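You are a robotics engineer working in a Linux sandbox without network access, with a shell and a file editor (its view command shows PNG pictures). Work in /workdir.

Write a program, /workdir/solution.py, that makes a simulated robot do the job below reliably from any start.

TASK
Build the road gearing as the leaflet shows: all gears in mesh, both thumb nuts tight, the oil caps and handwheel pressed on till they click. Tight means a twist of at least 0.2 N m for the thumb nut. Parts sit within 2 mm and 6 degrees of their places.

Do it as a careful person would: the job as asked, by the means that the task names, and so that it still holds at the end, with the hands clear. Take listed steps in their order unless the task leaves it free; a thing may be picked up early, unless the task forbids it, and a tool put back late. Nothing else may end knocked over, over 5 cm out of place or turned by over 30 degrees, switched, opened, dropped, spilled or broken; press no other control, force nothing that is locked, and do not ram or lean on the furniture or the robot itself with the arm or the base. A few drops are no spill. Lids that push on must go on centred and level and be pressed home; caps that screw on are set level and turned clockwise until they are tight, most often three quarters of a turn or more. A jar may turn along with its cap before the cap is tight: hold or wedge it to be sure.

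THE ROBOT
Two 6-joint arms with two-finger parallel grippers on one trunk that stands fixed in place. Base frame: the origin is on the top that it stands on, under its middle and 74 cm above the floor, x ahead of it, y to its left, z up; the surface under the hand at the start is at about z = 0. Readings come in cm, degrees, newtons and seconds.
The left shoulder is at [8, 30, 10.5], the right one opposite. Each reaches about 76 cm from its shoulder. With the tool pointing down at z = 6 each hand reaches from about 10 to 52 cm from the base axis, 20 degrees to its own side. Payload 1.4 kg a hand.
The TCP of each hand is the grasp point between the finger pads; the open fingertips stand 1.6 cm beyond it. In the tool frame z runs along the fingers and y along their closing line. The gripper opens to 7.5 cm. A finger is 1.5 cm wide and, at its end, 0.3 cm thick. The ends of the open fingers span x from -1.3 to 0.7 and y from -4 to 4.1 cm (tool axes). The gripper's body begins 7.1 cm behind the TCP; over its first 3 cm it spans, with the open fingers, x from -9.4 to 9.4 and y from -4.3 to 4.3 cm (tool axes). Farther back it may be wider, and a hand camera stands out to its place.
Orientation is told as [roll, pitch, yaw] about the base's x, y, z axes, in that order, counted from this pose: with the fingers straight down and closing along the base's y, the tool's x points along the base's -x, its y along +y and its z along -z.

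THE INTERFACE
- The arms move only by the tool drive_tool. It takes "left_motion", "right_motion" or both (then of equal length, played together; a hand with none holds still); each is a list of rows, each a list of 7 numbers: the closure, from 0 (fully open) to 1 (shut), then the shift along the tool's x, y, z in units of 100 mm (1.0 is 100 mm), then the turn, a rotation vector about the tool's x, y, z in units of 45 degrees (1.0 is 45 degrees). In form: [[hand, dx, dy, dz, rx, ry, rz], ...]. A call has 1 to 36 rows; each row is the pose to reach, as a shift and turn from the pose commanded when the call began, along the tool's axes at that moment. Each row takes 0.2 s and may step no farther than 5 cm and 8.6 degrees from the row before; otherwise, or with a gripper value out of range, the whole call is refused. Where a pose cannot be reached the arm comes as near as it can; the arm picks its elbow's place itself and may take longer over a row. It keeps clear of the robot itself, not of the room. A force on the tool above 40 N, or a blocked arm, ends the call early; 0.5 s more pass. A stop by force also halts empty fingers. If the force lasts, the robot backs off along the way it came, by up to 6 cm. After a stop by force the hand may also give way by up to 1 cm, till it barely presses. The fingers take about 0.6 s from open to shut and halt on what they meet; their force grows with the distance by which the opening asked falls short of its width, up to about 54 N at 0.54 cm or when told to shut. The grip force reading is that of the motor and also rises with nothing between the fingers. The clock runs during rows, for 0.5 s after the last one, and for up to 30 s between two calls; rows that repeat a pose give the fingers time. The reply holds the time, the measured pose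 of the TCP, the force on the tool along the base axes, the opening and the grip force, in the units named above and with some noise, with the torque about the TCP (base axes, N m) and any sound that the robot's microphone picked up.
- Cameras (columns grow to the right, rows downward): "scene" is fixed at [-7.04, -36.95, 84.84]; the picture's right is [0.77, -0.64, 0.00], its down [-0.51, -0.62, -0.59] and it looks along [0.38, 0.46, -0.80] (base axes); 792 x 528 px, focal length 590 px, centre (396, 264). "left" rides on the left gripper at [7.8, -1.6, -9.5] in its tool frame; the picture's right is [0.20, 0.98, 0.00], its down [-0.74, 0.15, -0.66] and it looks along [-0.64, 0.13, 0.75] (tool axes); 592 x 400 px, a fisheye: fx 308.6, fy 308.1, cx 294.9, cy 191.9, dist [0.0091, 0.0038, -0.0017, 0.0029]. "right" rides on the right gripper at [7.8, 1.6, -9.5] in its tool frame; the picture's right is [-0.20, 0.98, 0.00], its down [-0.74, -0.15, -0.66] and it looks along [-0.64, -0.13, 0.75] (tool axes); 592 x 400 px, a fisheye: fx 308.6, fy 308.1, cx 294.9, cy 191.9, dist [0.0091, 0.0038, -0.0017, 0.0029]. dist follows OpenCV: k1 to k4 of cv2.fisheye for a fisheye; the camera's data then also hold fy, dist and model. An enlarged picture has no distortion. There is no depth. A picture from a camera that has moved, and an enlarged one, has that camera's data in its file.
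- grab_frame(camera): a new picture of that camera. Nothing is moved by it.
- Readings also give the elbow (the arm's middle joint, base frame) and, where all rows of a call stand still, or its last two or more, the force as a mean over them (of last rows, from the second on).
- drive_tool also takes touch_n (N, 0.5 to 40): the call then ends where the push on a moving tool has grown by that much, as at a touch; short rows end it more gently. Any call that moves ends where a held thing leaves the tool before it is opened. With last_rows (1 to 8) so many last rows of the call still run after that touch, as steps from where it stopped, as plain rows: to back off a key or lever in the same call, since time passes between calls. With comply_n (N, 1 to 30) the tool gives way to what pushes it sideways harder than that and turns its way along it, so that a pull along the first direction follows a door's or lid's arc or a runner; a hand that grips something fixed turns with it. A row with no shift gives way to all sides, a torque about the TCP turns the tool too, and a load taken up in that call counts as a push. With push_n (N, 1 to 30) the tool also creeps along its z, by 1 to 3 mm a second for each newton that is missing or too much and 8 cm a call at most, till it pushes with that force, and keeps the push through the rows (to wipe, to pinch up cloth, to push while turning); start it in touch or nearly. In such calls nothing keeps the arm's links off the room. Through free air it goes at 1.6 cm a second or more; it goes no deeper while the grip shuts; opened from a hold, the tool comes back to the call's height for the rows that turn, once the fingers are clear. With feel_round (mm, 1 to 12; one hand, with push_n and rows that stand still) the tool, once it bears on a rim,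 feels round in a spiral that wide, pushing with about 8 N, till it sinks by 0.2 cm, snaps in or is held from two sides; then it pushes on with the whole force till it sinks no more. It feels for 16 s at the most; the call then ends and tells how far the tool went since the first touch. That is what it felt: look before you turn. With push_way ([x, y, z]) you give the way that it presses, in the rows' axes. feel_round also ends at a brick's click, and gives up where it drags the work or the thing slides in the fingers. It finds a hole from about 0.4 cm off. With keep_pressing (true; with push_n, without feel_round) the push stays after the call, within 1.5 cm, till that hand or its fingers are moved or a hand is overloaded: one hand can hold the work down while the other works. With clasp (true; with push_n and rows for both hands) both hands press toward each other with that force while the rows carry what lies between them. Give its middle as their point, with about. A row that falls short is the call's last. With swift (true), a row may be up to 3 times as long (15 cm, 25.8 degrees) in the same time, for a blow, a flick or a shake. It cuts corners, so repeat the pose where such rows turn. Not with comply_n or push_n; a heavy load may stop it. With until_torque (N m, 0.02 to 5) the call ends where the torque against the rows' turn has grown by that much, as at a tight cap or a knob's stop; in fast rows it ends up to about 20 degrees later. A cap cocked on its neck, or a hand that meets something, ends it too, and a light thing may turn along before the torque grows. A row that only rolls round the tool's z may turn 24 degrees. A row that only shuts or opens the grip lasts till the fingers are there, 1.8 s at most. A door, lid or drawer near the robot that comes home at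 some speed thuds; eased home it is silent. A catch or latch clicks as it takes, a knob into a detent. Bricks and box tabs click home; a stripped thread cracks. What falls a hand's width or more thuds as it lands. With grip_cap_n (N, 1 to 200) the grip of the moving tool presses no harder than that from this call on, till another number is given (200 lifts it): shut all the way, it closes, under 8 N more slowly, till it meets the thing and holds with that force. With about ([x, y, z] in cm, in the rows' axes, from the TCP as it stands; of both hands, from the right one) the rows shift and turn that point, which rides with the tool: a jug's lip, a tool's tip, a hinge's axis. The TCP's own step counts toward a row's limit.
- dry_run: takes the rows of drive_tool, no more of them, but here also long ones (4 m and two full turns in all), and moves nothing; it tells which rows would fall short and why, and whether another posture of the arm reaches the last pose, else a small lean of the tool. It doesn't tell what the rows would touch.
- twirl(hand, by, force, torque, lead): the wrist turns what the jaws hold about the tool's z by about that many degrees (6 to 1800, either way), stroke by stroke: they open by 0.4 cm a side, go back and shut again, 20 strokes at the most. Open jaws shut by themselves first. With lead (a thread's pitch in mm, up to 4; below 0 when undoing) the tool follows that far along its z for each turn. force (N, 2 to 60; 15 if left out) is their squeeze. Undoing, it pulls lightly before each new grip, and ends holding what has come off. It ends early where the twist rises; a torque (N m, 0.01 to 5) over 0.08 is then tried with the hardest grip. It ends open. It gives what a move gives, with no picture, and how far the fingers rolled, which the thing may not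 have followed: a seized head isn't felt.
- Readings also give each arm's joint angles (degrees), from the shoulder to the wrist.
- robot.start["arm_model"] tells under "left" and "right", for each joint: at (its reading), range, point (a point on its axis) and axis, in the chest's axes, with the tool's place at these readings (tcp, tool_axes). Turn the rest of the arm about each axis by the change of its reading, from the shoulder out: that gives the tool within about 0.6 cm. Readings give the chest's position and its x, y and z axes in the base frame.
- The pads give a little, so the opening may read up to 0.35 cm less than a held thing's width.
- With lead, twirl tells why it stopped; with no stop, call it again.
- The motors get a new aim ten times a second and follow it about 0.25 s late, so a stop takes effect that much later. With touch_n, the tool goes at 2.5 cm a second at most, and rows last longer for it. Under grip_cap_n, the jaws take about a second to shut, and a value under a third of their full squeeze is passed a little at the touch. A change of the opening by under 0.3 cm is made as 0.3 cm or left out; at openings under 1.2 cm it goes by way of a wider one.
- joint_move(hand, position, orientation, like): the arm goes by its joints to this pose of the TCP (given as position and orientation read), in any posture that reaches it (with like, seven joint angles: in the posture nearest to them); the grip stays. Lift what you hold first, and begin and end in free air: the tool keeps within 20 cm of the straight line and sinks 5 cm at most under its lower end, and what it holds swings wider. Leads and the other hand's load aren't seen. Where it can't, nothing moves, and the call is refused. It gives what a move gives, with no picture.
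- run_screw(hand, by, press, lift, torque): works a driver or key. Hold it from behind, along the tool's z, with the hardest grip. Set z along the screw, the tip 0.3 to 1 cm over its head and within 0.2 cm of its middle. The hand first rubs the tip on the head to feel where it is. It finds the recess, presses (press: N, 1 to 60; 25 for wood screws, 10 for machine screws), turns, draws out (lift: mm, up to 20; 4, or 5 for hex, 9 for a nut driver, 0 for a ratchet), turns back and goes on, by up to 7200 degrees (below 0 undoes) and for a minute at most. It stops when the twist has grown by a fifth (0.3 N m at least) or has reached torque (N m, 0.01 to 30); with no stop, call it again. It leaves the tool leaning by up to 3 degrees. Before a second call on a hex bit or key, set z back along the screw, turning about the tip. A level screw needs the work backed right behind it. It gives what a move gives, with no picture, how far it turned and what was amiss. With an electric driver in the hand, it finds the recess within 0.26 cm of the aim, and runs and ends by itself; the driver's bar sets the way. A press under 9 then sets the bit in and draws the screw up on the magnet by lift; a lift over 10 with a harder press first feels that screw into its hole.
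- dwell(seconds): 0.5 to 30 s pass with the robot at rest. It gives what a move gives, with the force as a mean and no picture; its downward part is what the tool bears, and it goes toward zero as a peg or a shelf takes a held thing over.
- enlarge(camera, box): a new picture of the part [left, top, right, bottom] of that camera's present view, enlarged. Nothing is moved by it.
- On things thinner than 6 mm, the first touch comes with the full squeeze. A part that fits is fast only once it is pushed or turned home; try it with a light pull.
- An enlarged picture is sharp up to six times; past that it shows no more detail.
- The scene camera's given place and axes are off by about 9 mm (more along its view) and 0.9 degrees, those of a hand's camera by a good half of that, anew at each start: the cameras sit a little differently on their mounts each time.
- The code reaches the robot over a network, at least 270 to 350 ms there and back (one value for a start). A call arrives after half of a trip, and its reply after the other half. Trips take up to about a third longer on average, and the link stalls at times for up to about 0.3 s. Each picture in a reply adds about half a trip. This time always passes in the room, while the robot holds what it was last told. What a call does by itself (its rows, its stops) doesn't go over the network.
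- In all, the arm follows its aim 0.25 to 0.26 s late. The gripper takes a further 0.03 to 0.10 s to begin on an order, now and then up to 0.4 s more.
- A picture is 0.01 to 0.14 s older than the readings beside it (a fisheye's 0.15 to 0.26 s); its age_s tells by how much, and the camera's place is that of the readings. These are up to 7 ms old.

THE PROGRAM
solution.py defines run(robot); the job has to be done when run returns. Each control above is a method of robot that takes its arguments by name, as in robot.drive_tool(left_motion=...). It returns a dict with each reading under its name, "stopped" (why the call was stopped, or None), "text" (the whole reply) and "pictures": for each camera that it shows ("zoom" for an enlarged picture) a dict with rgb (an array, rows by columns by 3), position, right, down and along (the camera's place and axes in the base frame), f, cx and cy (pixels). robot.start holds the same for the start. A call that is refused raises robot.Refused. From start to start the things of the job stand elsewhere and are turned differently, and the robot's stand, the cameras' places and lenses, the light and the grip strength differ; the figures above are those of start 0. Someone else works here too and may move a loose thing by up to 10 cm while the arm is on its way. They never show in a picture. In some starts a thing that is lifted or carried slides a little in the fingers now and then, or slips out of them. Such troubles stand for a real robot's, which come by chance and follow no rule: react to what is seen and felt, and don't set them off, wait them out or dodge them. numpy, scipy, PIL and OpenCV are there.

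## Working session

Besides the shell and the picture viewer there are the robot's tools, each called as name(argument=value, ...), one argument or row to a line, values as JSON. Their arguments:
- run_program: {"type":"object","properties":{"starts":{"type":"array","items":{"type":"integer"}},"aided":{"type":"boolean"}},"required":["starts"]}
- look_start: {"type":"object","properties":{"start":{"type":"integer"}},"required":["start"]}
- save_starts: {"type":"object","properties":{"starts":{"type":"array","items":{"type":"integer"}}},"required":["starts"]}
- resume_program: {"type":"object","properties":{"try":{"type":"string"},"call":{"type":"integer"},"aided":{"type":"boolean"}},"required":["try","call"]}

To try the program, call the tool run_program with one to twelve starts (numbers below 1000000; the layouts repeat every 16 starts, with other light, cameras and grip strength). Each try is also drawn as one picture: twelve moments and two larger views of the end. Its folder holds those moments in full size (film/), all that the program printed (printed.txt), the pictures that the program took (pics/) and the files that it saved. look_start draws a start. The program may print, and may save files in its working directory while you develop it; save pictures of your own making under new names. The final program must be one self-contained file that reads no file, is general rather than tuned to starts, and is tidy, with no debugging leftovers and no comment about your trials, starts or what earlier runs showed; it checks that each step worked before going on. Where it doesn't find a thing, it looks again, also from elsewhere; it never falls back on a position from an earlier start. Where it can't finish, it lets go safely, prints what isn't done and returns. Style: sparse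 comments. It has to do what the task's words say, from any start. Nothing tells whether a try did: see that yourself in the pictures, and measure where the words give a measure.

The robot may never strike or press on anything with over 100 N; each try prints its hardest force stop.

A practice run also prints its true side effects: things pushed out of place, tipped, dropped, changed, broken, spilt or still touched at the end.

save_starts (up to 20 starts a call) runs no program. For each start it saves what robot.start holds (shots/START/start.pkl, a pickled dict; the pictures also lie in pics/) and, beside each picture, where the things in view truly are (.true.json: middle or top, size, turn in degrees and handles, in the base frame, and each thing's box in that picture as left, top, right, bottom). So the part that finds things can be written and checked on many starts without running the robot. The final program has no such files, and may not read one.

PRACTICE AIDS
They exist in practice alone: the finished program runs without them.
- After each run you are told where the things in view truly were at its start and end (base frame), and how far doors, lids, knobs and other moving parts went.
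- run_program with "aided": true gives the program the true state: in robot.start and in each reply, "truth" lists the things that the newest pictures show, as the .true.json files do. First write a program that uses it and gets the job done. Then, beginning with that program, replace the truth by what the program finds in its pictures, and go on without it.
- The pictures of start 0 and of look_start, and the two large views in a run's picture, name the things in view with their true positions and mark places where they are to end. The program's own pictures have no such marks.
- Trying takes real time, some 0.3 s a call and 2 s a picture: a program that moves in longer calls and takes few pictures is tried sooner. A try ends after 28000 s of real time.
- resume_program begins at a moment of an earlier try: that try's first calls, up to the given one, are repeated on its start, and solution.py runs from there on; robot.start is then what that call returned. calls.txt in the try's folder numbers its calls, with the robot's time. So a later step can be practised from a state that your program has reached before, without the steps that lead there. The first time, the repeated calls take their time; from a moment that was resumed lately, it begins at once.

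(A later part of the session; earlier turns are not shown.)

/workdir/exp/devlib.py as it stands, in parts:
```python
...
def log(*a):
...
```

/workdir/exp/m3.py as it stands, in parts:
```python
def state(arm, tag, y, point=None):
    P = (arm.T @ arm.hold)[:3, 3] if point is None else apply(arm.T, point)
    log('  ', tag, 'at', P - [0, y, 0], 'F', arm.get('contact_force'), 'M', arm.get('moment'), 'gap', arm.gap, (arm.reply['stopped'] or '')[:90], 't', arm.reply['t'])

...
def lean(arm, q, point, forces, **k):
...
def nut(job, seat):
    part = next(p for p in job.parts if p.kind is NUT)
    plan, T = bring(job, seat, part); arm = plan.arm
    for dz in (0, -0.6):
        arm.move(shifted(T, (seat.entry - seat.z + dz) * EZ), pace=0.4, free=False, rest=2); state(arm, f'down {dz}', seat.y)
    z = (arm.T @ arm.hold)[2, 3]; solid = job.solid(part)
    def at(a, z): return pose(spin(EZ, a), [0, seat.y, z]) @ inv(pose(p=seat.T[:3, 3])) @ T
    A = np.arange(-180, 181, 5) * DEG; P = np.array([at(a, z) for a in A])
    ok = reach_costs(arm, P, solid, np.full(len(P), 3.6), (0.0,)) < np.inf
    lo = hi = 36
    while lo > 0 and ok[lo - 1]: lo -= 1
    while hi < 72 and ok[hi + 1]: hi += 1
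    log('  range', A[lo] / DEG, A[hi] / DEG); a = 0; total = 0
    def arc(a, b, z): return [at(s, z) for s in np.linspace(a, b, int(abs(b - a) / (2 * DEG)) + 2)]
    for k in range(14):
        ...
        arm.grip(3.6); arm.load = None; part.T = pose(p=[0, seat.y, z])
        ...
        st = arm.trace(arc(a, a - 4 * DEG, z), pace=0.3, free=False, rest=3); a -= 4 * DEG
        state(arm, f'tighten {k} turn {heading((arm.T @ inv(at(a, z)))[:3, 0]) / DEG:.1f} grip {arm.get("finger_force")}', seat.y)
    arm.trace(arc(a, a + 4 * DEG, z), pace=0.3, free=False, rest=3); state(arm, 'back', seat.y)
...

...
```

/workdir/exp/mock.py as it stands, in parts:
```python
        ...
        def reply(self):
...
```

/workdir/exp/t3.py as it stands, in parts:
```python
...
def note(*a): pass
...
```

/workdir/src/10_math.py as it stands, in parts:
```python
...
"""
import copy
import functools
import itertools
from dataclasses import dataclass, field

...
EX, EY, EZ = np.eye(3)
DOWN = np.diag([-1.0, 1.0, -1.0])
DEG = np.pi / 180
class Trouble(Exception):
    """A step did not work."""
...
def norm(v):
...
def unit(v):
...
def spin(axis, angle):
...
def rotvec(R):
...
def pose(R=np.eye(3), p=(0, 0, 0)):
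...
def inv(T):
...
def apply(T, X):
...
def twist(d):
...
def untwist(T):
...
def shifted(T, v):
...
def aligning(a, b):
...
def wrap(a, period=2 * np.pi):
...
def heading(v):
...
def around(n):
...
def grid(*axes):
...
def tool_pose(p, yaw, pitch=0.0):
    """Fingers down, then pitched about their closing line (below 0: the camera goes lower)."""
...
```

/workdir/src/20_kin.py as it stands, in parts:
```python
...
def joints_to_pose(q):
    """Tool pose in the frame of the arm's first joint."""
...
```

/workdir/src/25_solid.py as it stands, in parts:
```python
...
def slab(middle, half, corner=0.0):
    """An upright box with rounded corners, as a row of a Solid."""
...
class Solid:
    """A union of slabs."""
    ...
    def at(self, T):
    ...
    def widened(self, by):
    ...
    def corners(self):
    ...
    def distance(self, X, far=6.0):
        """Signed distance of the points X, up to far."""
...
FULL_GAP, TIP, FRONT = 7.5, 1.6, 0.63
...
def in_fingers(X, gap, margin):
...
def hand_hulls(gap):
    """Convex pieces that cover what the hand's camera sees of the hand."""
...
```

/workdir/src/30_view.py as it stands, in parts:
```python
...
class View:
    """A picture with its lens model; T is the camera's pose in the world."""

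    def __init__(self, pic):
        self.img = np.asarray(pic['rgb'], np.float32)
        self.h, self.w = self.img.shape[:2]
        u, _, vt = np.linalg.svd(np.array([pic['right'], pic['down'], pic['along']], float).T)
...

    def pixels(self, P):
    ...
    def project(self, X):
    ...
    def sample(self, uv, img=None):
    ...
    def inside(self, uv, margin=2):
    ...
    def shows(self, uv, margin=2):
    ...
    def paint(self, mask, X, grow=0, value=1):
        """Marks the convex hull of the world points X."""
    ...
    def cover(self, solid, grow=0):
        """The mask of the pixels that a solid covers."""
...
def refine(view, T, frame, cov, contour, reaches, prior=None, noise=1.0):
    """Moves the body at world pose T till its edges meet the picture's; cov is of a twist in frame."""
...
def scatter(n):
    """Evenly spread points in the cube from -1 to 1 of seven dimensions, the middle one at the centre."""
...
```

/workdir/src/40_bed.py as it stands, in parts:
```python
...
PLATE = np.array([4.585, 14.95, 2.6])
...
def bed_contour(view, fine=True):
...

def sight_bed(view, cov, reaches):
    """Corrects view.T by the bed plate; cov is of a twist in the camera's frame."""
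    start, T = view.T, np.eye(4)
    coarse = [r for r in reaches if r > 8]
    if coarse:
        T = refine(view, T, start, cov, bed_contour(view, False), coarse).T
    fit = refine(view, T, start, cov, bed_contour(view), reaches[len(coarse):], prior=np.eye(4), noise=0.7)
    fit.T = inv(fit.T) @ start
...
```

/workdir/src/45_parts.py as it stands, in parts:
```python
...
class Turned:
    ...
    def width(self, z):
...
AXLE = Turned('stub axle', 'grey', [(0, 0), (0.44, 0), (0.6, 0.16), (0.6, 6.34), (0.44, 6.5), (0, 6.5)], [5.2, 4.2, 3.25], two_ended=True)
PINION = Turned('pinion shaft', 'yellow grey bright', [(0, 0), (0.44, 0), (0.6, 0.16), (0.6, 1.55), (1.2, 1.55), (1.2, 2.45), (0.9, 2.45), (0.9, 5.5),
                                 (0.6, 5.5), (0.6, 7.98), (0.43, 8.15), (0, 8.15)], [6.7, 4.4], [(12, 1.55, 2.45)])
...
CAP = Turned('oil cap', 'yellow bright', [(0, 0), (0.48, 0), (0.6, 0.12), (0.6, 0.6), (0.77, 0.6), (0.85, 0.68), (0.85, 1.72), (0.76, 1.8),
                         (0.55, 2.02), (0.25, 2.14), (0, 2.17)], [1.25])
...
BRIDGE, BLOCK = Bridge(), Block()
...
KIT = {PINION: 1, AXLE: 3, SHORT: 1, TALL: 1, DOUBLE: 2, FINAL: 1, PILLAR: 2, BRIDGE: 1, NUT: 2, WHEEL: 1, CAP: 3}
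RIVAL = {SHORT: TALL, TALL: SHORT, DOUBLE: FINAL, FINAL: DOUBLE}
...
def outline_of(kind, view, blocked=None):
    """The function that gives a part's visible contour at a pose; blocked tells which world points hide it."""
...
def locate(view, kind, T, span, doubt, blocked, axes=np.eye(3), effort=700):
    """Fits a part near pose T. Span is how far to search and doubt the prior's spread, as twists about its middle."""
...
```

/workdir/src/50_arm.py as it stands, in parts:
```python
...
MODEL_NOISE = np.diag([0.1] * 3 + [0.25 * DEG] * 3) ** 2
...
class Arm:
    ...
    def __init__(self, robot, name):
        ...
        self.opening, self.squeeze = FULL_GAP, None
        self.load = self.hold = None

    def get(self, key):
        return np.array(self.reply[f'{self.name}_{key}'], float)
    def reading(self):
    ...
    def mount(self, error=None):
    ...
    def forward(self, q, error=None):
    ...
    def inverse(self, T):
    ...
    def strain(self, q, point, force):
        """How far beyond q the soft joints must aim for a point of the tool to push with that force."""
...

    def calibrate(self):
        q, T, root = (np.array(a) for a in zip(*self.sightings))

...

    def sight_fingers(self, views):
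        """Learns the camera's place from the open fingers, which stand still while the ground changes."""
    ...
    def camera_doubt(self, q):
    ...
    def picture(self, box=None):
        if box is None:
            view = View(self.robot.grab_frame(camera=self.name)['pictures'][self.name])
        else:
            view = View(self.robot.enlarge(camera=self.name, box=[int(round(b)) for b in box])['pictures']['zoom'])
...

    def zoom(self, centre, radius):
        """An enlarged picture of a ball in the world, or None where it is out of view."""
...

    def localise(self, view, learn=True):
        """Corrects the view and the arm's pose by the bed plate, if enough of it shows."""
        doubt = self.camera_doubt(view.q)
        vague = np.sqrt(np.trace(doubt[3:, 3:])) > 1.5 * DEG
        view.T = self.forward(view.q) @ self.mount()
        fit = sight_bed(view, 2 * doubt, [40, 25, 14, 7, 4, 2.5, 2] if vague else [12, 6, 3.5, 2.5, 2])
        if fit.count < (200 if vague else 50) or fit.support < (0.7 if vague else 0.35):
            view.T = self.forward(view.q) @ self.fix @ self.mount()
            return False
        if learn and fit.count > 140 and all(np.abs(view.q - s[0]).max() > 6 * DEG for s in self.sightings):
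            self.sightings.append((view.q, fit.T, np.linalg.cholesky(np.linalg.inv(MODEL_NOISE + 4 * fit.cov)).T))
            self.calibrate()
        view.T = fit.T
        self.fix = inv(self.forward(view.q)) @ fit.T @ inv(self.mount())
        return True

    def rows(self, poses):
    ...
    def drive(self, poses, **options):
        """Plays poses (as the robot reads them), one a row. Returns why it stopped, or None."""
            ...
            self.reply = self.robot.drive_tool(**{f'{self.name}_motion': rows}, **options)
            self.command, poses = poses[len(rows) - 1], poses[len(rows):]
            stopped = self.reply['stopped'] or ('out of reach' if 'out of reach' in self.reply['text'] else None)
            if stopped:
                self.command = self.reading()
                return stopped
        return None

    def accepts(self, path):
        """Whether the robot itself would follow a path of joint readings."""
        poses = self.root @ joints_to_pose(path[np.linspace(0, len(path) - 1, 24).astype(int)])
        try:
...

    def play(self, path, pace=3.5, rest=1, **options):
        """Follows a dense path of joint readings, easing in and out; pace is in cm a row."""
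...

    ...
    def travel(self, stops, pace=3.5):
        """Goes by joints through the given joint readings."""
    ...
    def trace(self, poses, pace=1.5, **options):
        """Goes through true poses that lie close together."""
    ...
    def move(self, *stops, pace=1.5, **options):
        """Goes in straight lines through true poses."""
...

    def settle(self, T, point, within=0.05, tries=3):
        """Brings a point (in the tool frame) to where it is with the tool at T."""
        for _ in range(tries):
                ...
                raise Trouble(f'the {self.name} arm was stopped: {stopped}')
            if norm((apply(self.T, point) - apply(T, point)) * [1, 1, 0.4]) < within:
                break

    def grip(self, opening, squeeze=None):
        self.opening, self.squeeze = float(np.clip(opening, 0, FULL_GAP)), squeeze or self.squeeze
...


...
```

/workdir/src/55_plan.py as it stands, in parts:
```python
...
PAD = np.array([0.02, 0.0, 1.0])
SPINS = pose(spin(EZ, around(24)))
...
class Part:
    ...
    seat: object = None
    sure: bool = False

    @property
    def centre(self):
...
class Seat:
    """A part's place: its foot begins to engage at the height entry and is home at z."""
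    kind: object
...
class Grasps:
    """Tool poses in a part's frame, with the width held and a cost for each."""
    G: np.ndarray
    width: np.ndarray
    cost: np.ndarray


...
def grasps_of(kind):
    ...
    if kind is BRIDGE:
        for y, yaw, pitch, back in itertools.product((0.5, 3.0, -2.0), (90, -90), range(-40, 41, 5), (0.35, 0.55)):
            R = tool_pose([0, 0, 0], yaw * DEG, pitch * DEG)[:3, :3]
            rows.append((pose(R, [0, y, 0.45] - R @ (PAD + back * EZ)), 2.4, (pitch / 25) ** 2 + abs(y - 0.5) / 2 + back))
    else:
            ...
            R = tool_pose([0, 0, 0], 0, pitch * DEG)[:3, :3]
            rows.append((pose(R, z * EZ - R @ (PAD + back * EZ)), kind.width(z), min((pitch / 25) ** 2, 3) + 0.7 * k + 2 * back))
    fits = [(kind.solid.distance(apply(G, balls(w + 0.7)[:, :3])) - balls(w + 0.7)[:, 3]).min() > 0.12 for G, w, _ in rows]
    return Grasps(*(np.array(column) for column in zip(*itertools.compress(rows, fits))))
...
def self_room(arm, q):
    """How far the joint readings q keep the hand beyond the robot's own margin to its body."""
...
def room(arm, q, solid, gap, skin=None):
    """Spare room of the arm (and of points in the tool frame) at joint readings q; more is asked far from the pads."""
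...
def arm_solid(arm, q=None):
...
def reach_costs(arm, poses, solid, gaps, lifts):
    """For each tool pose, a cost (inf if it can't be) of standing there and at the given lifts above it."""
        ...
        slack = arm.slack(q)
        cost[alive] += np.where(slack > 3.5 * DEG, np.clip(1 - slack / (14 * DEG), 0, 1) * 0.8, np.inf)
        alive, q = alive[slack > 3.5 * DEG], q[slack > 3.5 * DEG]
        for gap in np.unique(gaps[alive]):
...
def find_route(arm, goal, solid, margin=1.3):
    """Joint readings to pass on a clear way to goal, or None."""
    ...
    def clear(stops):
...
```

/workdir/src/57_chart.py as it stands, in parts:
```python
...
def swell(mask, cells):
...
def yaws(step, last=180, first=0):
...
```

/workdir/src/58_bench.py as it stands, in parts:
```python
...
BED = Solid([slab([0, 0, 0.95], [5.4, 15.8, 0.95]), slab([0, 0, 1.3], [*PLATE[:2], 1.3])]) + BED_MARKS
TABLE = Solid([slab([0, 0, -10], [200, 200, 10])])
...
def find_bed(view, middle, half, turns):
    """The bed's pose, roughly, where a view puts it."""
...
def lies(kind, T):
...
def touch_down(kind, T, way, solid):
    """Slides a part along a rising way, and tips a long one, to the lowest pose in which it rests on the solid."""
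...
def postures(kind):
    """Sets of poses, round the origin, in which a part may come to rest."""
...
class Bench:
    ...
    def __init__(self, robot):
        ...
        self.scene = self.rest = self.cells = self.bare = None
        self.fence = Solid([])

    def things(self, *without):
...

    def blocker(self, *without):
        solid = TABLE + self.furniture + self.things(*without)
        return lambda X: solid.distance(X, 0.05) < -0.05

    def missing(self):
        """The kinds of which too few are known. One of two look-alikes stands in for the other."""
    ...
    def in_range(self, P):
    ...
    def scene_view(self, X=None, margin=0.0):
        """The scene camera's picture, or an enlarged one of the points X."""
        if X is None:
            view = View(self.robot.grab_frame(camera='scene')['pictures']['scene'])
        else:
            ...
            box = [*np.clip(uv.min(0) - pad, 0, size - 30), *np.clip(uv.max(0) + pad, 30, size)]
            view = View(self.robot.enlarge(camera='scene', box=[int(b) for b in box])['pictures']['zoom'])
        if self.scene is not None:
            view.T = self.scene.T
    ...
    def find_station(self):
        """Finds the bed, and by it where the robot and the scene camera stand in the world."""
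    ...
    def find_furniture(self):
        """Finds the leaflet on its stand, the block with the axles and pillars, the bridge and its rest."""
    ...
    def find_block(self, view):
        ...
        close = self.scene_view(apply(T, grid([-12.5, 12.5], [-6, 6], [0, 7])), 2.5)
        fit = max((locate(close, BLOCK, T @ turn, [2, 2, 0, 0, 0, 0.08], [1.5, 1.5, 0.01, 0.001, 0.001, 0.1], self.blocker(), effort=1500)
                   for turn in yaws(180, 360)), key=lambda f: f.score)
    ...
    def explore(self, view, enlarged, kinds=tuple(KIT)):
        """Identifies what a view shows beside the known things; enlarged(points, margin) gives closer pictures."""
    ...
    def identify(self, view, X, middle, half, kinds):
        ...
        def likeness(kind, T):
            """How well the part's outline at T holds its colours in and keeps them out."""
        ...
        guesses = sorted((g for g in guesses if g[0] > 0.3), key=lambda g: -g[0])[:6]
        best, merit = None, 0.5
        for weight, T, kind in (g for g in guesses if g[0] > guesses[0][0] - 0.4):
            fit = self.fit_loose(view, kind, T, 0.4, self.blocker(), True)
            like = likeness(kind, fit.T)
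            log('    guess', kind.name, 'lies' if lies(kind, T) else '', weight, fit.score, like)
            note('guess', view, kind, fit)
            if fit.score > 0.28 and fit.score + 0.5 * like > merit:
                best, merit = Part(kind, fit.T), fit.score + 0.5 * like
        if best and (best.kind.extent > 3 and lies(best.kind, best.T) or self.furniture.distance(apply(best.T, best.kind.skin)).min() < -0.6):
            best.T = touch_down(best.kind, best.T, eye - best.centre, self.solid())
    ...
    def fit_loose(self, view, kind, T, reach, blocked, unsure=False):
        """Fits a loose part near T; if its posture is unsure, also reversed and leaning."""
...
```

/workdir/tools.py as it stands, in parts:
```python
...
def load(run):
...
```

```bash
cd /workdir && timeout 550 ./py exp/s7.py 6 -v -w-9.7,3.4,25,-25,-10,-11 | grep -A7 "guess short spacer\|guess oil" | grep -B7 "found oil\|found short" | cut -c1-150
```

```text
    guess short spacer lies 1.0399999618530273 0.33 0.89
    guess oil cap  0.9399999976158142 0.31 0.71
    guess short spacer  0.9100000262260437 0.24 0.78
    guess oil cap lies 0.8399999737739563 0.41 0.71
    guess tall spacer lies 0.7200000286102295 0.19 0.48
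  found short spacer [-9.76, 3.53, 1.0] 0.77
--
  found None [-9.5, -10.5, 0.0] 0.5
  found None [-10.25, -14.62, 0.0] 0.5
    guess short spacer lies 0.7699999809265137 0.28 0.45
    guess oil cap  0.7599999904632568 0.51 0.64
    guess short spacer  0.7200000286102295 0.72 0.6
    guess oil cap lies 0.6299999952316284 0.41 0.5
    guess tall spacer lies 0.46000000834465027 0.35 0.4
  found short spacer [17.97, 4.65, 0.5] 1.02
--
  found None [-18.12, 6.88, 0.0] 0.5
    guess short spacer lies 0.9200000166893005 0.25 0.73
    guess short spacer  0.8899999856948853 0.28 0.71
    guess oil cap lies 0.8899999856948853 0.3 0.71
    guess tall spacer lies 0.7599999904632568 0.28 0.55
    guess oil cap  0.7200000286102295 0.39 0.57
    guess tall spacer  0.5400000214576721 0.24 0.36
  found oil cap [9.03, -16.62, 1.09] 0.68
--
--
    guess short spacer lies 1.0199999809265137 0.19 0.88
    guess oil cap lies 0.9800000190734863 0.48 0.8
    guess short spacer  0.9300000071525574 0.3 0.75
    guess oil cap  0.9100000262260437 0.39 0.64
    guess tall spacer lies 0.699999988079071 0.23 0.55
    guess tall spacer  0.6899999976158142 0.32 0.54
  found oil cap [27.83, -23.95, 0.86] 0.88
```

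View /workdir/v/c.png

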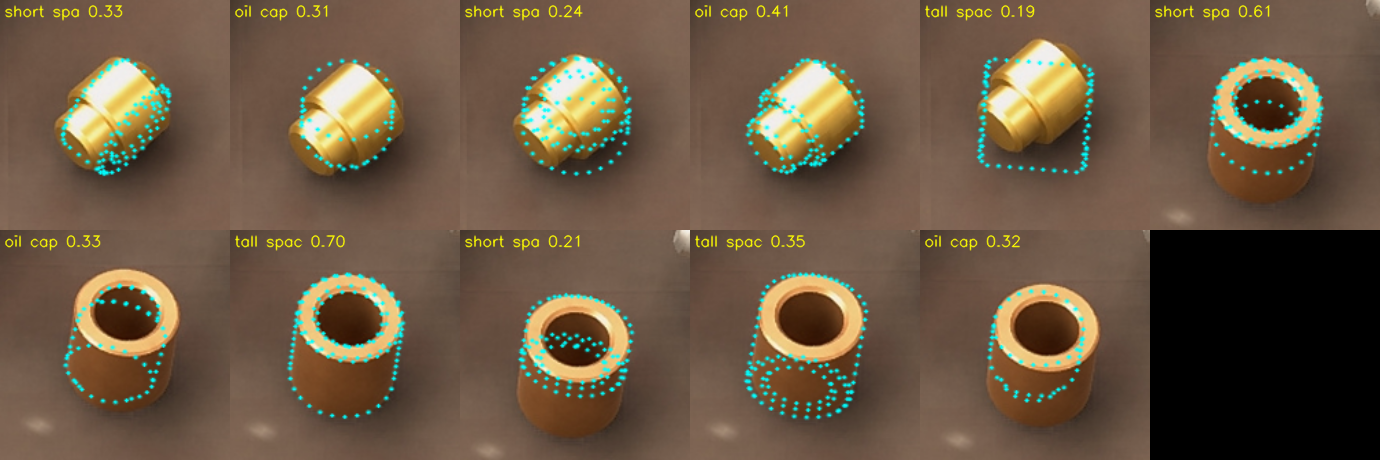

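```bash
cd /workdir
python3 - <<'EOF'
p='src/58_bench.py'; s=open(p).read()
s=s.replace('''            like = likeness(kind, fit.T)
            log('    guess', kind.name, 'lies' if lies(kind, T) else '', weight, fit.score, like)
            note('guess', view, kind, fit)
            if fit.score > 0.28 and fit.score + 0.5 * like > merit:
                best, merit = Part(kind, fit.T), fit.score + 0.5 * like
''','''            worth = fit.score + 0.5 * likeness(kind, fit.T) - 0.12 * (kind is not PINION and lies(kind, T) != (kind in (CAP, BRIDGE)))
            log('    guess', kind.name, 'lies' if lies(kind, T) else '', weight, fit.score, worth)
            note('guess', view, kind, fit)
            if fit.score > 0.28 and worth > merit and self.things().distance(apply(fit.T, kind.middle)) > 0:
                best, merit = Part(kind, fit.T), worth
''').replace("best, merit = None, 0.5","best, merit = None, 0.55")
s=s.replace('''    def blocker(self, *without):
        solid = TABLE + self.furniture + self.things(*without)
        return lambda X: solid.distance(X, 0.05) < -0.05
''','''    def blocker(self, view, part=None):
        """The function that tells which world points would hide a part from a view."""
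        solid, arm = TABLE + self.furniture + self.things(part), view.arm
        if arm is None:
            return lambda X: solid.distance(X, 0.05) < -0.05
        tool = view.T @ inv(arm.mount())
        if arm.load not in (None, part):
            solid += arm.load.kind.solid.at(tool @ arm.hold)
        return lambda X: (solid.distance(X, 0.05) < -0.05) | in_fingers(apply(inv(tool), X), arm.gap, 0.05)
''')
s=s.replace("self.blocker(), effort","self.blocker(close), effort").replace("self.fit_loose(view, kind, T, 0.4, self.blocker(), True)","self.fit_loose(view, kind, T, 0.4, self.blocker(view), True)")
open(p,'w').write(s)
p='src/30_view.py'; s=open(p).read()
s=s.replace("    def __init__(self, pic):\n        self.img = np.asarray(pic['rgb'], np.float32)\n","    def __init__(self, pic, arm=None):\n        self.img, self.arm = np.asarray(pic['rgb'], np.float32), arm\n")
open(p,'w').write(s)
p='src/50_arm.py'; s=open(p).read()
s=s.replace("['pictures'][self.name])\n        else","['pictures'][self.name], self)\n        else").replace("['pictures']['zoom'])\n        view.q","['pictures']['zoom'], self)\n        view.q")
s=s.replace('''    def localise(self, view, learn=True):
        """Corrects the view and the arm's pose by the bed plate, if enough of it shows."""
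        doubt = self.camera_doubt(view.q)
        vague = np.sqrt(np.trace(doubt[3:, 3:])) > 1.5 * DEG
        view.T = self.forward(view.q) @ self.mount()
        fit = sight_bed(view, 2 * doubt, [40, 25, 14, 7, 4, 2.5, 2] if vague else [12, 6, 3.5, 2.5, 2])
        if fit.count < (200 if vague else 50) or fit.support < (0.7 if vague else 0.35):
            view.T = self.forward(view.q) @ self.fix @ self.mount()
            return False
        if learn and fit.count > 140 and all(np.abs(view.q - s[0]).max() > 6 * DEG for s in self.sightings):
            self.sightings.append((view.q, fit.T, np.linalg.cholesky(np.linalg.inv(MODEL_NOISE + 4 * fit.cov)).T))
            self.calibrate()
        view.T = fit.T
        self.fix = inv(self.forward(view.q)) @ fit.T @ inv(self.mount())
        return True
''','''    def shade(self, view):
        """Marks as hidden what the hand and its load cover in one of its own views."""
        tool = view.T @ inv(self.mount())
        for X in [*hand_hulls(self.gap), *(self.load.kind.solid.at(self.hold).corners() if self.load else ())]:
            view.paint(view.hidden, apply(tool, X), 0.012 * view.f[0])
        return view

    def localise(self, view):
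        """Corrects the view and the arm's pose by the bed plate, if enough of it shows."""
        doubt = self.camera_doubt(view.q)
        vague = np.sqrt(np.trace(doubt[3:, 3:])) > 1.5 * DEG
        believed, view.T = view.T, self.forward(view.q) @ self.mount()
        rough = find_bed(view, [0, 0], 22, yaws(3, 13, -12)) if vague else None
        fit = sight_bed(view, 2 * doubt, [40, 25, 14, 7, 4, 2.5, 2] if vague else [12, 6, 3.5, 2.5, 2], np.eye(4) if rough is None else rough)
        log('  bed', fit.count, fit.support)
        if fit.count < (200 if vague else 50) or fit.support < (0.7 if vague else 0.35):
            view.T = believed
            return False
        if fit.count > 140 and all(np.abs(view.q - s[0]).max() > 6 * DEG for s in self.sightings):
            self.sightings.append((view.q, fit.T, np.linalg.cholesky(np.linalg.inv(MODEL_NOISE + 4 * fit.cov)).T))
            self.calibrate()
        self.seen_at(view, fit.T)
        return True

    def seen_at(self, view, T):
        view.T, self.fix = T, inv(self.forward(view.q)) @ T @ inv(self.mount())
''')
a=s.index("    def accepts("); b=s.index("    def play(")
s=s[:a]+s[b:]
s=s.replace('''            self.command, poses = poses[len(rows) - 1], poses[len(rows):]
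            stopped = self.reply['stopped'] or ('out of reach' if 'out of reach' in self.reply['text'] else None)
            if stopped:
                self.command = self.reading()
                return stopped
''','''            self.command, poses = poses[len(rows) - 1], poses[len(rows):]
            self.clicked |= any(sound in str(self.reply.get('heard')) for sound in ('snap', 'click'))
            stopped = self.reply['stopped'] or ('out of reach' if 'out of reach' in self.reply['text'] else None)
            if stopped:
                log('  stopped:', stopped[:110], self.get('contact_force'))
                self.command = self.reading()
                if 'left the tool' in stopped and self.load:
                    raise Trouble(f'the {self.load.kind.name} slipped out of the fingers')
                return stopped
''')
s=s.replace("        self.load = self.hold = None\n","        self.load = self.hold = None\n        self.clicked = False\n")
s=s.replace('''    def settle(self, T, point, within=0.05, tries=3):
        """Brings a point (in the tool frame) to where it is with the tool at T."""''','''    def settle(self, T, points, within=0.05, tries=3):
        """Brings points of the tool frame to where they are with the tool at T."""''')
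s=s.replace("if norm((apply(self.T, point) - apply(T, point)) * [1, 1, 0.4]) < within:","if np.max(norm((apply(self.T, points) - apply(T, points)) * [1, 1, 0.4])) < within:")
s=s.replace('''    def grip(self, opening''','''    def lean(self, q, point, forces):
        """Aims beyond the joint readings q, so that a point of the tool pushes down with these forces in turn."""
        return self.drive([self.root @ joints_to_pose(q + self.strain(q, point, -f * EZ)) for f in forces])

    def grip(self, opening''')
open(p,'w').write(s)
p='src/40_bed.py'; s=open(p).read()
s=s.replace('''def sight_bed(view, cov, reaches):
    """Corrects view.T by the bed plate; cov is of a twist in the camera's frame."""
    start, T = view.T, np.eye(4)
    coarse = [r for r in reaches if r > 8]
    if coarse:
        T = refine(view, T, start, cov, bed_contour(view, False), coarse).T
''','''def sight_bed(view, cov, reaches, T=np.eye(4)):
    """The view's true pose by the bed plate, which seems to be near T; cov is of a twist in the camera's frame."""
    start, coarse = view.T, [r for r in reaches if r > 8]
    T = refine(view, T, start, cov, bed_contour(view, False), coarse).T
''')
open(p,'w').write(s)
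p='src/55_plan.py'; s=open(p).read()
s=s.replace('''    """A part's place: its foot begins to engage at the height entry and is home at z."""''','''    """A part's place: its foot begins to engage at the height entry and comes to rest at z."""''')
s=s.replace('''    """Tool poses in a part's frame, with the width held and a cost for each."""
    G: np.ndarray
    width: np.ndarray
    cost: np.ndarray
''','''    """Tool poses in a part's frame, with the width held, a cost and the pitch in degrees for each."""
    G: np.ndarray
    width: np.ndarray
    cost: np.ndarray
    pitch: np.ndarray
''')
s=s.replace("range(-40, 41, 5), (0.35, 0.55)):","range(-30, 31, 6), (-0.5, -0.1, 0.3, 0.5)):").replace("2.4, (pitch / 25) ** 2 + abs(y - 0.5) / 2 + back))","2.4, abs(y - 0.5) / 2 + 2 * back + 1, pitch))")
s=s.replace("kind.width(z), min((pitch / 25) ** 2, 3) + 0.7 * k + 2 * back))","kind.width(z), 0.7 * k + 2 * back, pitch))").replace("for G, w, _ in rows]","for G, w, *_ in rows]")
s=s.replace("        cost[alive] += np.where(slack > 3.5 * DEG, np.clip(1 - slack / (14 * DEG), 0, 1) * 0.8, np.inf)\n","        stretch = np.clip(1 - q[:, 2] / (70 * DEG), 0, 1)\n        cost[alive] += np.where(slack > 3.5 * DEG, np.clip(1 - slack / (14 * DEG), 0, 1) * 0.8 + 0.5 * stretch, np.inf)\n")
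open(p,'w').write(s)
EOF
cat > src/60_hands.py <<'EOF'
# ---------------------------------------------------------------- moving about and looking

class Lookout(Bench):
    """Moves the arms clear of all things, and looks with their cameras."""

    def other(self, arm):
        return self.arms[arm is self.arms[0]]

    def stance(self, arm, swing=22, bends=(-12, 78, 62)):
        return np.array([np.sign(arm.root[1, 3]) * swing, *bends, 0, 0]) * DEG

    def park(self, arm):
        if np.abs(arm.q - self.stance(arm)).max() > 3 * DEG:
            self.go(arm, self.stance(arm), make_way=False)

    def go(self, arm, q, margin=1.3, make_way=True):
        other = self.other(arm)
        if make_way:
            self.park(other)
        stops = find_route(arm, q, self.solid() + arm_solid(other), margin)
        if stops is None:
            raise Trouble(f'there is no clear way for the {arm.name} arm')
        arm.travel(stops, 3.0 if arm.load else 4.0)

    @contextlib.contextmanager
    def arms_aside(self):
        """Swings the parked arms to where they hide least from the scene camera."""
        view = View(self.robot.start['pictures']['scene'])
        uv = view.project(grid(np.arange(2, 58, 2), np.arange(-46, 48, 2), [1]))
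        for arm in self.arms:
            stances = [self.stance(arm, swing, bends) for bends in ((-12, 78, 62), (12, 52, 65)) for swing in (22, 60, 90, 115)]
            hidden = [view.sample(uv, view.cover(arm_solid(arm, q).at(inv(arm.station))))[view.inside(uv)].mean() for q in stances]
            arm.travel([stances[np.argmin(hidden + 0.003 * np.arange(len(stances)))]])
        try:
            yield
        finally:
            for arm in self.arms:
                arm.travel([self.stance(arm)])

    def survey(self):
        """Gets to know the bench and the arms."""
        for arm in self.arms:
            arm.travel([arm.inverse(tool_pose(arm.T[:3, 3] + [-8, 0, 3], 0, -5 * DEG)), self.stance(arm)])
        with self.arms_aside():
            self.find_station()
            self.find_furniture()
            self.explore(self.scene_view(), self.scene_view)
        self.set_fence()
        for arm in self.arms:
            self.calibrate(arm)
        self.sweep()

    def set_fence(self):
        """Keeps the arms over the area that the job's own things take up."""
        station = self.arms[0].station
        P = apply(inv(station), [[45, 0, 0] @ station[:3, :3].T + station[:3, 3], *(p.centre for p in self.parts)])
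        far, left, right = max(P[:, 0].max() + 10, 66), max(P[:, 1].max() + 10, 55), min(P[:, 1].min() - 10, -55)
        self.fence = Solid([slab([far + 20, 0, 40], [20, 150, 40]), slab([40, left + 20, 11], [60, 20, 11]),
                            slab([40, right - 20, 11], [60, 20, 11])]).at(station)

    def calibrate(self, arm):
        """Looks at the bed from several postures to learn where the hand truly is."""
        s = scatter(4000)
        poses = tool_pose(s[:, :3] * [10.5, 22, 3.2] + [-2.5, 0, 16.7], s[:, 3] * np.pi, s[:, 4] * 35 * DEG)
        uv = arm.first.pixels(apply(inv(poses @ arm.mount()), grid([-4, 4], [-14, 0, 14], [PLATE[2]])))
        Q = arm.inverse(poses[(arm.first.inside(uv, 15) & (uv[..., 1] < 0.58 * arm.first.h)).sum(1) >= 5])
        Q = Q[arm.slack(Q) > 3 * DEG]
        Q = Q[(room(arm, Q, self.solid(), FULL_GAP) > 2.5) & (self_room(arm, Q) > 4)]
        tried, views = [], []
        while len(arm.sightings) < 7 and len(tried) < min(14, len(Q)):
            novelty = np.min([norm(Q - q) for q in tried], 0) if tried else -norm(Q - np.median(Q, 0))
            tried.append(Q[novelty.argmax()])
            with contextlib.suppress(Trouble):
                self.go(arm, tried[-1], 3.0)
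                views.append(arm.picture())
                arm.localise(views[-1])
                note('calibrate', views[-1])
        if len(arm.sightings) < 3:
            raise Trouble(f'the {arm.name} hand could not make out the bed')
        arm.sight_fingers(views)
        arm.calibrate()
        log('calibrated', arm.name, len(tried), arm.mount_seen is not None, arm.error[:6] / DEG, arm.error[6:9], arm.error[12:])

    def stand_over(self, target, distance, arms=None, shun=None):
        """Brings a hand's camera to look down on the target, if need be from elsewhere than the place shun."""
        A = grid(around(24), np.arange(-30, 46, 15) * DEG, np.array([-15, 0, 15]) * DEG)
        R, options = spin(EZ, A[:, 0]) @ spin(EY, A[:, 1]) @ spin(EX, A[:, 2]) @ DOWN, []
        for arm in arms or self.arms:
            point = apply(arm.mount(), distance * unit([0, -0.3, 1]))
            poses = pose(R, target - R @ point)
            eye, Q = apply(poses, arm.mount()[:3, 3]), arm.inverse(poses)
            cost = reach_costs(arm, poses, self.solid().widened(1.0), np.full(len(R), FULL_GAP), (0.0, -1.0))
            cost += 8 * (1 - unit(eye - target)[:, 2]) + 0.4 * np.abs(Q - arm.q).max(1) + 0.5 * (arm is not self.active())
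            cost += 0 if shun is None else 5 * (norm(eye - shun) < 0.5 * distance)
            options += [(cost[k], arm, Q[k]) for k in np.argsort(cost)[:4] if cost[k] < np.inf]
        for _, arm, q in sorted(options, key=lambda o: o[0]):
            with contextlib.suppress(Trouble):
                arm.opening = FULL_GAP
                self.go(arm, q)
                return arm
        raise Trouble('no hand can look there')

    def active(self):
        return max(self.arms, key=lambda arm: np.abs(arm.q - self.stance(arm)).max())

    def explore_with(self, arm):
        def masked(view):
            if view is not None:
                limbs = Solid(arm_solid(arm).slabs[:2])
                view.hidden = view.cover(limbs + arm_solid(self.other(arm)) + sum(map(stand_solid, self.arms), Solid([])), 4)
                return arm.shade(view)
        view = masked(arm.picture())
        note('explore', view)
        self.explore(view, lambda X, margin: masked(arm.zoom(X[0], margin)))

    def sweep(self, wanted=tuple(KIT), near=None):
        """Looks with the hands' cameras wherever the table has not been seen bare, till the wanted kinds are all known."""
        P = self.cells
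        weight = self.in_range(P) * np.exp(-(norm(P) / 35) ** 2 if near is None else -norm(P - near) / 12)
        for _ in range(14):
            if not set(wanted) & set(self.missing()):
                return
            known = self.furniture + self.things() + sum(map(stand_solid, self.arms), Solid([]))
            unseen = swell(~self.bare & (known.distance(P + 0.2 * EZ, 1.0) > 0.3), -2) * weight
            hope = cv2.GaussianBlur(np.float32(np.sqrt(cv2.GaussianBlur(unseen, (0, 0), 6))), (0, 0), 8) * (unseen > 0)
            if hope.max() <= 0:
                return
            target = P.reshape(-1, 3)[hope.argmax()]
            weight = weight * np.where(norm(P - target) < 6, 0.02, 1)
            log('sweep', target, [kind.name for kind in self.missing()])
            with contextlib.suppress(Trouble):
                self.explore_with(self.stand_over(target, 26))

    def search(self, kind, near):
        """Looks anew for a kind of part that is not where it was thought to be."""
        for arm in self.arms:
            self.park(arm)
        self.bare = None
        with self.arms_aside():
            self.explore(self.scene_view(), self.scene_view)
        self.sweep([kind], near)

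    def sight(self, arm):
        """Corrects the arm's pose by the bridge once that is mounted, else by the bed."""
        view = arm.shade(arm.picture())
        bridge = next((p for p in self.parts if p.kind is BRIDGE and p.seat), None)
        if bridge:
            start = view.T = arm.forward(view.q) @ arm.mount()
            fit = refine(view, bridge.T, start, 2 * arm.camera_doubt(view.q), outline_of(BRIDGE, view, self.blocker(view, bridge)),
                         [8, 5, 3, 2, 1.5], noise=0.7)
            log('  bridge', fit.count, fit.support)
        if bridge and fit.count > 40 and fit.support > 0.3:
            arm.seen_at(view, bridge.T @ inv(fit.T) @ start)
        else:
            arm.localise(view)
        log('  sight', arm.fix[:3, 3], rotvec(arm.fix[:3, :3]) / DEG)
        note('sight', view)

    def close_view(self, arm, kind, T, margin):
        view = arm.picture() if kind is BRIDGE else arm.zoom(apply(T, kind.middle), kind.extent + margin)
        if view is None:
            raise Trouble(f'the {kind.name} is out of view')
        return view

    def recheck(self, arm, part, unsure=False):
        """Measures a loose part from close by; one that isn't there is forgotten."""
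        view = self.close_view(arm, part.kind, part.T, 2.5)
        kinds = [part.kind] + [RIVAL[k] for k in [part.kind] if k in RIVAL and not part.sure]
        fits = [self.fit_loose(view, kind, part.T, 1.0, self.blocker(view, part), unsure) for kind in kinds]
        best = int(np.argmax([fit.score - 0.03 * k for k, fit in enumerate(fits)]))
        note('look', view, kinds[best], fits[best])
        log('  look', [fit.score for fit in fits], apply(fits[best].T, part.kind.middle) - part.centre)
        if fits[best].score < 0.3:
            self.forget(part)
            raise Trouble(f'the {part.kind.name} is not where it was')
        part.kind, part.T, part.sure = kinds[best], fits[best].T, True
        return view

    def forget(self, part):
        self.parts.remove(part)
        self.last_seen[part.kind] = part.centre * [1, 1, 0]

    def inspect(self, part):
        """Looks at a loose part from above, where it shows how it lies."""
        arm = self.stand_over(part.centre, 24 if part.kind is BRIDGE else 16)
        view = self.recheck(arm, part, True)
        if part.kind.extent > 3:
            part.T = touch_down(part.kind, part.T, view.T[:3, 3] - part.centre, self.solid(part))


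# ---------------------------------------------------------------- taking and putting

@dataclass
class Way:
    """How an arm can hold a part at pose T: for each grasp a cost and the tool's pose."""
    arm: Arm
    T: np.ndarray
    cost: np.ndarray
    poses: np.ndarray


@dataclass
class Plan:
    """One grasp that takes a part from the pose start to goal, which is a seat's or a spare place on the table."""
    arm: Arm
    part: Part
    start: np.ndarray
    goal: np.ndarray
    width: float
    pick: np.ndarray
    place: np.ndarray
    cost: float
    seat: Seat = None


def hover_lift(kind, T, poses, least):
    return np.maximum(apply(T, kind.skin)[:, 2].max() + 1.4 - apply(poses, TIP * EZ)[..., 2], least)


def equivalents(kind, T):
    """The same pose with the upper end on top (either, if it lies) and x in the plumb plane through the axis."""
    if kind is BRIDGE:
        return [T]
    ends = [T, T @ pose(spin(EX, np.pi), kind.height * EZ)][:1 + kind.two_ended]
    if not lies(kind, T):
        return [max(ends, key=lambda S: S[2, 2])]
    across = [unit(np.cross(EZ, S[:3, 2])) for S in ends]
    return [pose(np.stack([np.cross(y, S[:3, 2]), y, S[:3, 2]], 1), S[:3, 3]) for S, y in zip(ends, across)]


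def carried_over(kind, before, after, T):
    """A tool pose moved along with a part."""
    if kind is BRIDGE:
        return after @ inv(before) @ T
    a, b = before[:3, 2], after[:3, 2]
    return pose(aligning(a, b * np.sign(a @ b)), apply(after, kind.middle)) @ pose(p=-apply(before, kind.middle)) @ T


def way_to_hold(arm, kind, T, solid, least_lift, spare, wanted=True):
    grasps = grasps_of(kind)
    poses = T @ (np.eye(4)[None] if kind is BRIDGE else SPINS)[None] @ grasps.G[:, None]
    usable = (np.abs(poses[..., 2, 1]) < (0.55 if kind is BRIDGE else 0.16)) & (poses[..., 2, 2] < 0.1) & np.reshape(wanted, (-1, 1))
    P, costs = poses[usable], np.full(usable.shape, np.inf)
    lift = hover_lift(kind, T, P, least_lift)
    gaps = np.broadcast_to(np.minimum(grasps.width[:, None] + spare, FULL_GAP), usable.shape)[usable]
    slant = np.minimum((np.arccos(-P[:, 2, 2].clip(-1, 1)) / (35 * DEG)) ** 2, 2.5)
    costs[usable] = reach_costs(arm, P, solid, gaps, (0.0, lift, lift / 2)) + slant + 4 * np.abs(P[:, 2, 1]) * (kind is not BRIDGE)
    return Way(arm, T, costs.min(1), poses[np.arange(len(poses)), costs.argmin(1)])


def best_plan(part, takes, puts):
    """The cheapest grasp that one of the takes shares with a put of the same arm, or None."""
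    grasps, plans = grasps_of(part.kind), []
    for take, put in itertools.product(takes, puts):
        cost = take.cost + put.cost + grasps.cost
        k = cost.argmin()
        if take.arm is put.arm and cost[k] < np.inf:
            plans.append(Plan(take.arm, part, take.T, put.T, grasps.width[k], take.poses[k], put.poses[k], cost[k]))
    return min(plans, key=lambda plan: plan.cost, default=None)


class Hands(Lookout):
    """Takes parts, carries them and puts them down."""

    def takes(self, part, solid):
        for spare in (1.1, 0.6):
            ways = [way_to_hold(arm, part.kind, T, solid, self.way_out(part), spare)
                    for arm in self.arms for T in equivalents(part.kind, part.T)]
            ways = [way for way in ways if way.cost.min() < np.inf]
            if ways:
                break
        return ways

    def way_out(self, part):
        """How far a part must be lifted to come free."""
        on_pin = part.kind not in (AXLE, PINION) and BED.distance(part.centre * [1, 1, 0] + 3 * EZ) < 0.3
        return max(3.0, 11.2 - part.T[2, 3]) if on_pin else 3.0

    def spare_places(self, part):
        """Poses for a part on the bare table, the roomy ones near the bed first."""
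        kind, step = part.kind, 12
        known = self.furniture + self.things(part) + sum(map(stand_solid, self.arms), self.fence)
        P = self.cells[::step, ::step][swell(self.bare, -4 * min(kind.extent + 0.5, 4))[::step, ::step]]
        if kind is BRIDGE:
            turns = yaws(45, 360)
        else:
            sets = postures(kind)[kind is CAP:2 if lies(kind, part.T) else 1] or postures(kind)[:1]
            turns = np.concatenate([poses[::max(len(poses) // 9, 1)] for poses in sets])
        poses = (pose(p=P)[:, None] @ turns).reshape(-1, 4, 4)
        space = known.distance(apply(poses, kind.skin[::3]), 5.0).min(1)
        cost = norm(poses[:, :2, 3]) / 6 - space + 2 * scatter(len(poses))[:, 0]
        poses = list(poses[space > 2.0][np.argsort(cost[space > 2.0])])
        if kind is BRIDGE and self.rest is not None and norm(part.centre - self.rest[:3, 3] - 1.6 * EZ) > 0.6:
            rests = self.rest @ yaws(180, 360) @ pose(p=1.2 * EZ)
            poses = [T for T in rests if self.things(part).distance(apply(T, kind.skin)).min() > 0.5] + poses
        return poses

    def relay(self, part, takes, onward):
        """The best plan to put a part down elsewhere; onward tells what it costs to go on from there."""
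        solid, found = self.solid(part), []
        for T in self.spare_places(part)[:120]:
            rest = onward(T)
            if rest < np.inf:
                plan = best_plan(part, takes, [way_to_hold(w.arm, part.kind, T, solid, 3.0, 0.8, w.cost < np.inf) for w in takes])
                if plan:
                    plan.cost = 0.5 * plan.cost + rest + 3
                    found.append(plan)
            if len(found) == 6:
                break
        return min(found, key=lambda plan: plan.cost, default=None)

    def plan(self, part, seat):
        """The next move that brings a part toward its seat, or None."""
        kind, solid = part.kind, self.solid(part)
        takes = self.takes(part, solid)
        if not takes:
            return self.unblock(part)
        puts = [way_to_hold(arm, kind, seat.T, solid, seat.entry - seat.z + 1.5, 0.8, grasps_of(kind).pitch > -50) for arm in self.arms]
        direct = best_plan(part, takes, puts)
        if direct:
            direct.seat = seat
            if direct.cost < 8 or part.moves >= 2:
                return direct

        def onward(T):
            plan = best_plan(part, [way_to_hold(w.arm, kind, T, solid, 3.0, 1.1, w.cost < np.inf) for w in puts], puts)
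            return plan.cost if plan else np.inf
        return min(filter(None, (direct, self.relay(part, takes, onward))), key=lambda plan: plan.cost, default=None)

    def unblock(self, part):
        """A plan that moves away a loose neighbour which keeps the fingers from a part, or None."""
        def gap_to(other):
            return other.kind.solid.at(other.T).distance(part.centre, 9.0)
        for other in sorted((p for p in self.parts if p is not part and not p.seat and gap_to(p) < 7), key=gap_to):
            if self.takes(part, self.solid(part, other)):
                plan = self.relay(other, self.takes(other, self.solid(other)),
                                  lambda T: 0 if other.kind.solid.at(T).distance(part.centre, 9.0) > 6 else np.inf)
                if plan:
                    plan.cost += 20
                    return plan
        return None

    def fetch(self, plan):
        """Takes the part as planned. False if a closer look calls for a new plan."""
        arm, part, kind = plan.arm, plan.part, plan.part.kind
        lift = hover_lift(kind, part.T, plan.pick, self.way_out(part)) * EZ
        arm.opening = min(plan.width + 1.2, FULL_GAP)
        self.go(arm, arm.inverse(shifted(plan.pick, lift)))
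        known = part.sure
        self.recheck(arm, part)
        pick = carried_over(kind, plan.start, part.T, plan.pick)
        if part.kind is not kind or not known and norm(pick[:3, 3] - plan.pick[:3, 3]) > 0.7:
            return False
        arm.settle(shifted(pick, lift * 0.8), PAD, 0.15, 2)
        for touch in (9, 13):
            arm.move(pick, pace=1.0, touch_n=touch)
            if norm(arm.T[:3, 3] - pick[:3, 3]) < 0.18:
                break
        log('  descent', arm.T[:3, 3] - pick[:3, 3], 'F', arm.get('contact_force'))
        if norm(arm.T[:3, 3] - pick[:3, 3]) < 0.5:
            arm.grip(0, 200 if kind is BRIDGE else 30)
        log('  gap', arm.gap, 'of', plan.width, 'force', arm.get('finger_force'), arm.get('contact_force'))
        if abs(arm.gap - plan.width + 0.1) > 0.38:
            part.sure = False
            arm.grip(plan.width + 1.2)
            arm.move(shifted(arm.T, lift), free=False)
            raise Trouble(f'the fingers missed the {kind.name}')
        # The closing fingers centre the part between them.
        arm.load, arm.hold = part, inv(arm.T) @ pick @ inv(plan.pick) @ plan.start
        arm.hold[1, 3] -= (inv(arm.T) @ pick)[1, 3]
        if kind.wheels:
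            arm.hold = arm.hold @ pose(spin(EZ, heading((inv(arm.T @ arm.hold) @ part.T)[:3, 0])))
        part.moves += 1
        arm.move(shifted(arm.T, lift + 0.5 * EZ), free=False)
        return True

    def study_hold(self, arm):
        """Measures how the load sits in the fingers."""
        part, kind = arm.load, arm.load.kind
        view = self.close_view(arm, kind, arm.T @ arm.hold, 1.2)
        tool, best = view.T @ inv(arm.mount()), None
        for slack in (1.0, 3.0):
            fit = locate(view, kind, tool @ arm.hold, slack * np.array([0.4, 0.1, 0.4, 0.02, 0.08, 0.02]),
                         slack * np.array([0.15, 0.06, 0.12, 0.012, 0.05, 0.012]), self.blocker(view, part), tool[:3, :3], int(700 * slack))
            best = fit if best is None or fit.score > best.score + 0.05 else best
            if best.score > 0.45:
                break
        note('hold', view, kind, best)
        log('  hold', best.score, 'foot', (inv(tool) @ best.T)[:3, 3] - arm.hold[:3, 3], 'turn', rotvec((inv(tool) @ best.T @ inv(arm.hold))[:3, :3]) / DEG)
        if best.score > 0.22:
            arm.hold = inv(tool) @ best.T

    def aimed(self, arm, T, like, mate=None):
        """The tool pose near like that holds the load at T; mate is the heading wanted for one of its teeth."""
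        kind, held = arm.load.kind, like @ arm.hold
        if kind is BRIDGE:
            return T @ inv(arm.hold)
        R = aligning(held[:3, 2], T[:3, 2]) @ held[:3, :3]
        if mate is not None:
            R = spin(EZ, wrap(mate - heading(R[:, 0]), 2 * np.pi / kind.wheels[0][0])) @ R
        return pose(R, T[:3, 3]) @ inv(arm.hold)

    def lower(self, arm, T, within, touches=(7, 10, 12)):
        """Lowers the load till the tool is at T or it bears on something. Gives the height that is left."""
        for k, touch in enumerate(touches):
            arm.move(shifted(T, -(0.25 + 0.3 * k) * EZ), pace=0.5, touch_n=touch, free=False, rest=2)
            left = ((arm.T - T) @ arm.hold)[2, 3]
            log('  lower', ((arm.T - T) @ arm.hold)[:3, 3], 'F', arm.get('contact_force'), 'M', arm.get('moment'))
            if left < within:
                break
        return left

    def let_go(self, arm, T, lift=3.0):
        """Opens the fingers from the load, which is taken to stay at T, and lifts them clear."""
        part, arm.load = arm.load, None
        part.T = T
        arm.command = arm.command @ twist(0.6 * untwist(inv(arm.command) @ arm.reading()))
        arm.drive([arm.command] * 2)
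        arm.grip(arm.gap + 1.0)
        arm.move(shifted(arm.T, hover_lift(part.kind, T, arm.T, lift) * EZ), pace=1.0, free=False)

    def set_down(self, arm, goal, like):
        part = arm.load
        self.go(arm, arm.inverse(shifted(like, hover_lift(part.kind, goal, like, 3.0) * EZ)))
        self.study_hold(arm)
        T = self.aimed(arm, goal, like)
        arm.settle(shifted(T, 0.9 * EZ), PAD, 0.2, 2)
        self.lower(arm, T, 0.05, (5, 7))
        part.sure = False
        self.let_go(arm, shifted(goal, ((arm.T - T) @ arm.hold)[:3, 3] * [1, 1, 0]))

    def put_away(self, arm):
        """Frees a hand of its load on some spare place."""
        part, solid = arm.load, self.solid()
        for goal in self.spare_places(part)[:60]:
            turns = np.eye(4)[None] if part.kind is BRIDGE else SPINS
            poses = goal @ turns @ inv(arm.hold)
            cost = reach_costs(arm, poses, solid, np.full(len(poses), min(arm.gap + 0.8, FULL_GAP)), (0.0, 3.5))
            cost += np.where(np.abs(poses[:, 2, 1]) < 0.3, 0, np.inf)
            if cost.min() < np.inf:
                return self.set_down(arm, goal, poses[cost.argmin()])
        raise Trouble(f'there is no place for the {part.kind.name}')


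EOF
python3 - <<'EOF'
p='/workdir/src/10_math.py'; s=open(p).read()
s=s.replace("import copy\n","import contextlib\nimport copy\n").replace("from dataclasses import dataclass, field","from dataclasses import dataclass")
open(p,'w').write(s)
p='/workdir/src/55_plan.py'; s=open(p).read()
s=s.replace("    sure: bool = False\n","    sure: bool = False\n    moves: int = 0\n")
open(p,'w').write(s)
p='/workdir/src/58_bench.py'; s=open(p).read()
s=s.replace("        self.fence = Solid([])\n","        self.fence, self.last_seen = Solid([]), {}\n")
open(p,'w').write(s)
p='/workdir/src/60_hands.py'; s=open(p).read()
s=s.replace("P = apply(inv(station), [[45, 0, 0] @ station[:3, :3].T + station[:3, 3], *(p.centre for p in self.parts)])","P = apply(inv(station), [np.zeros(3), *(p.centre for p in self.parts)])")
open(p,'w').write(s)
EOF
```

```text
(no output)
```

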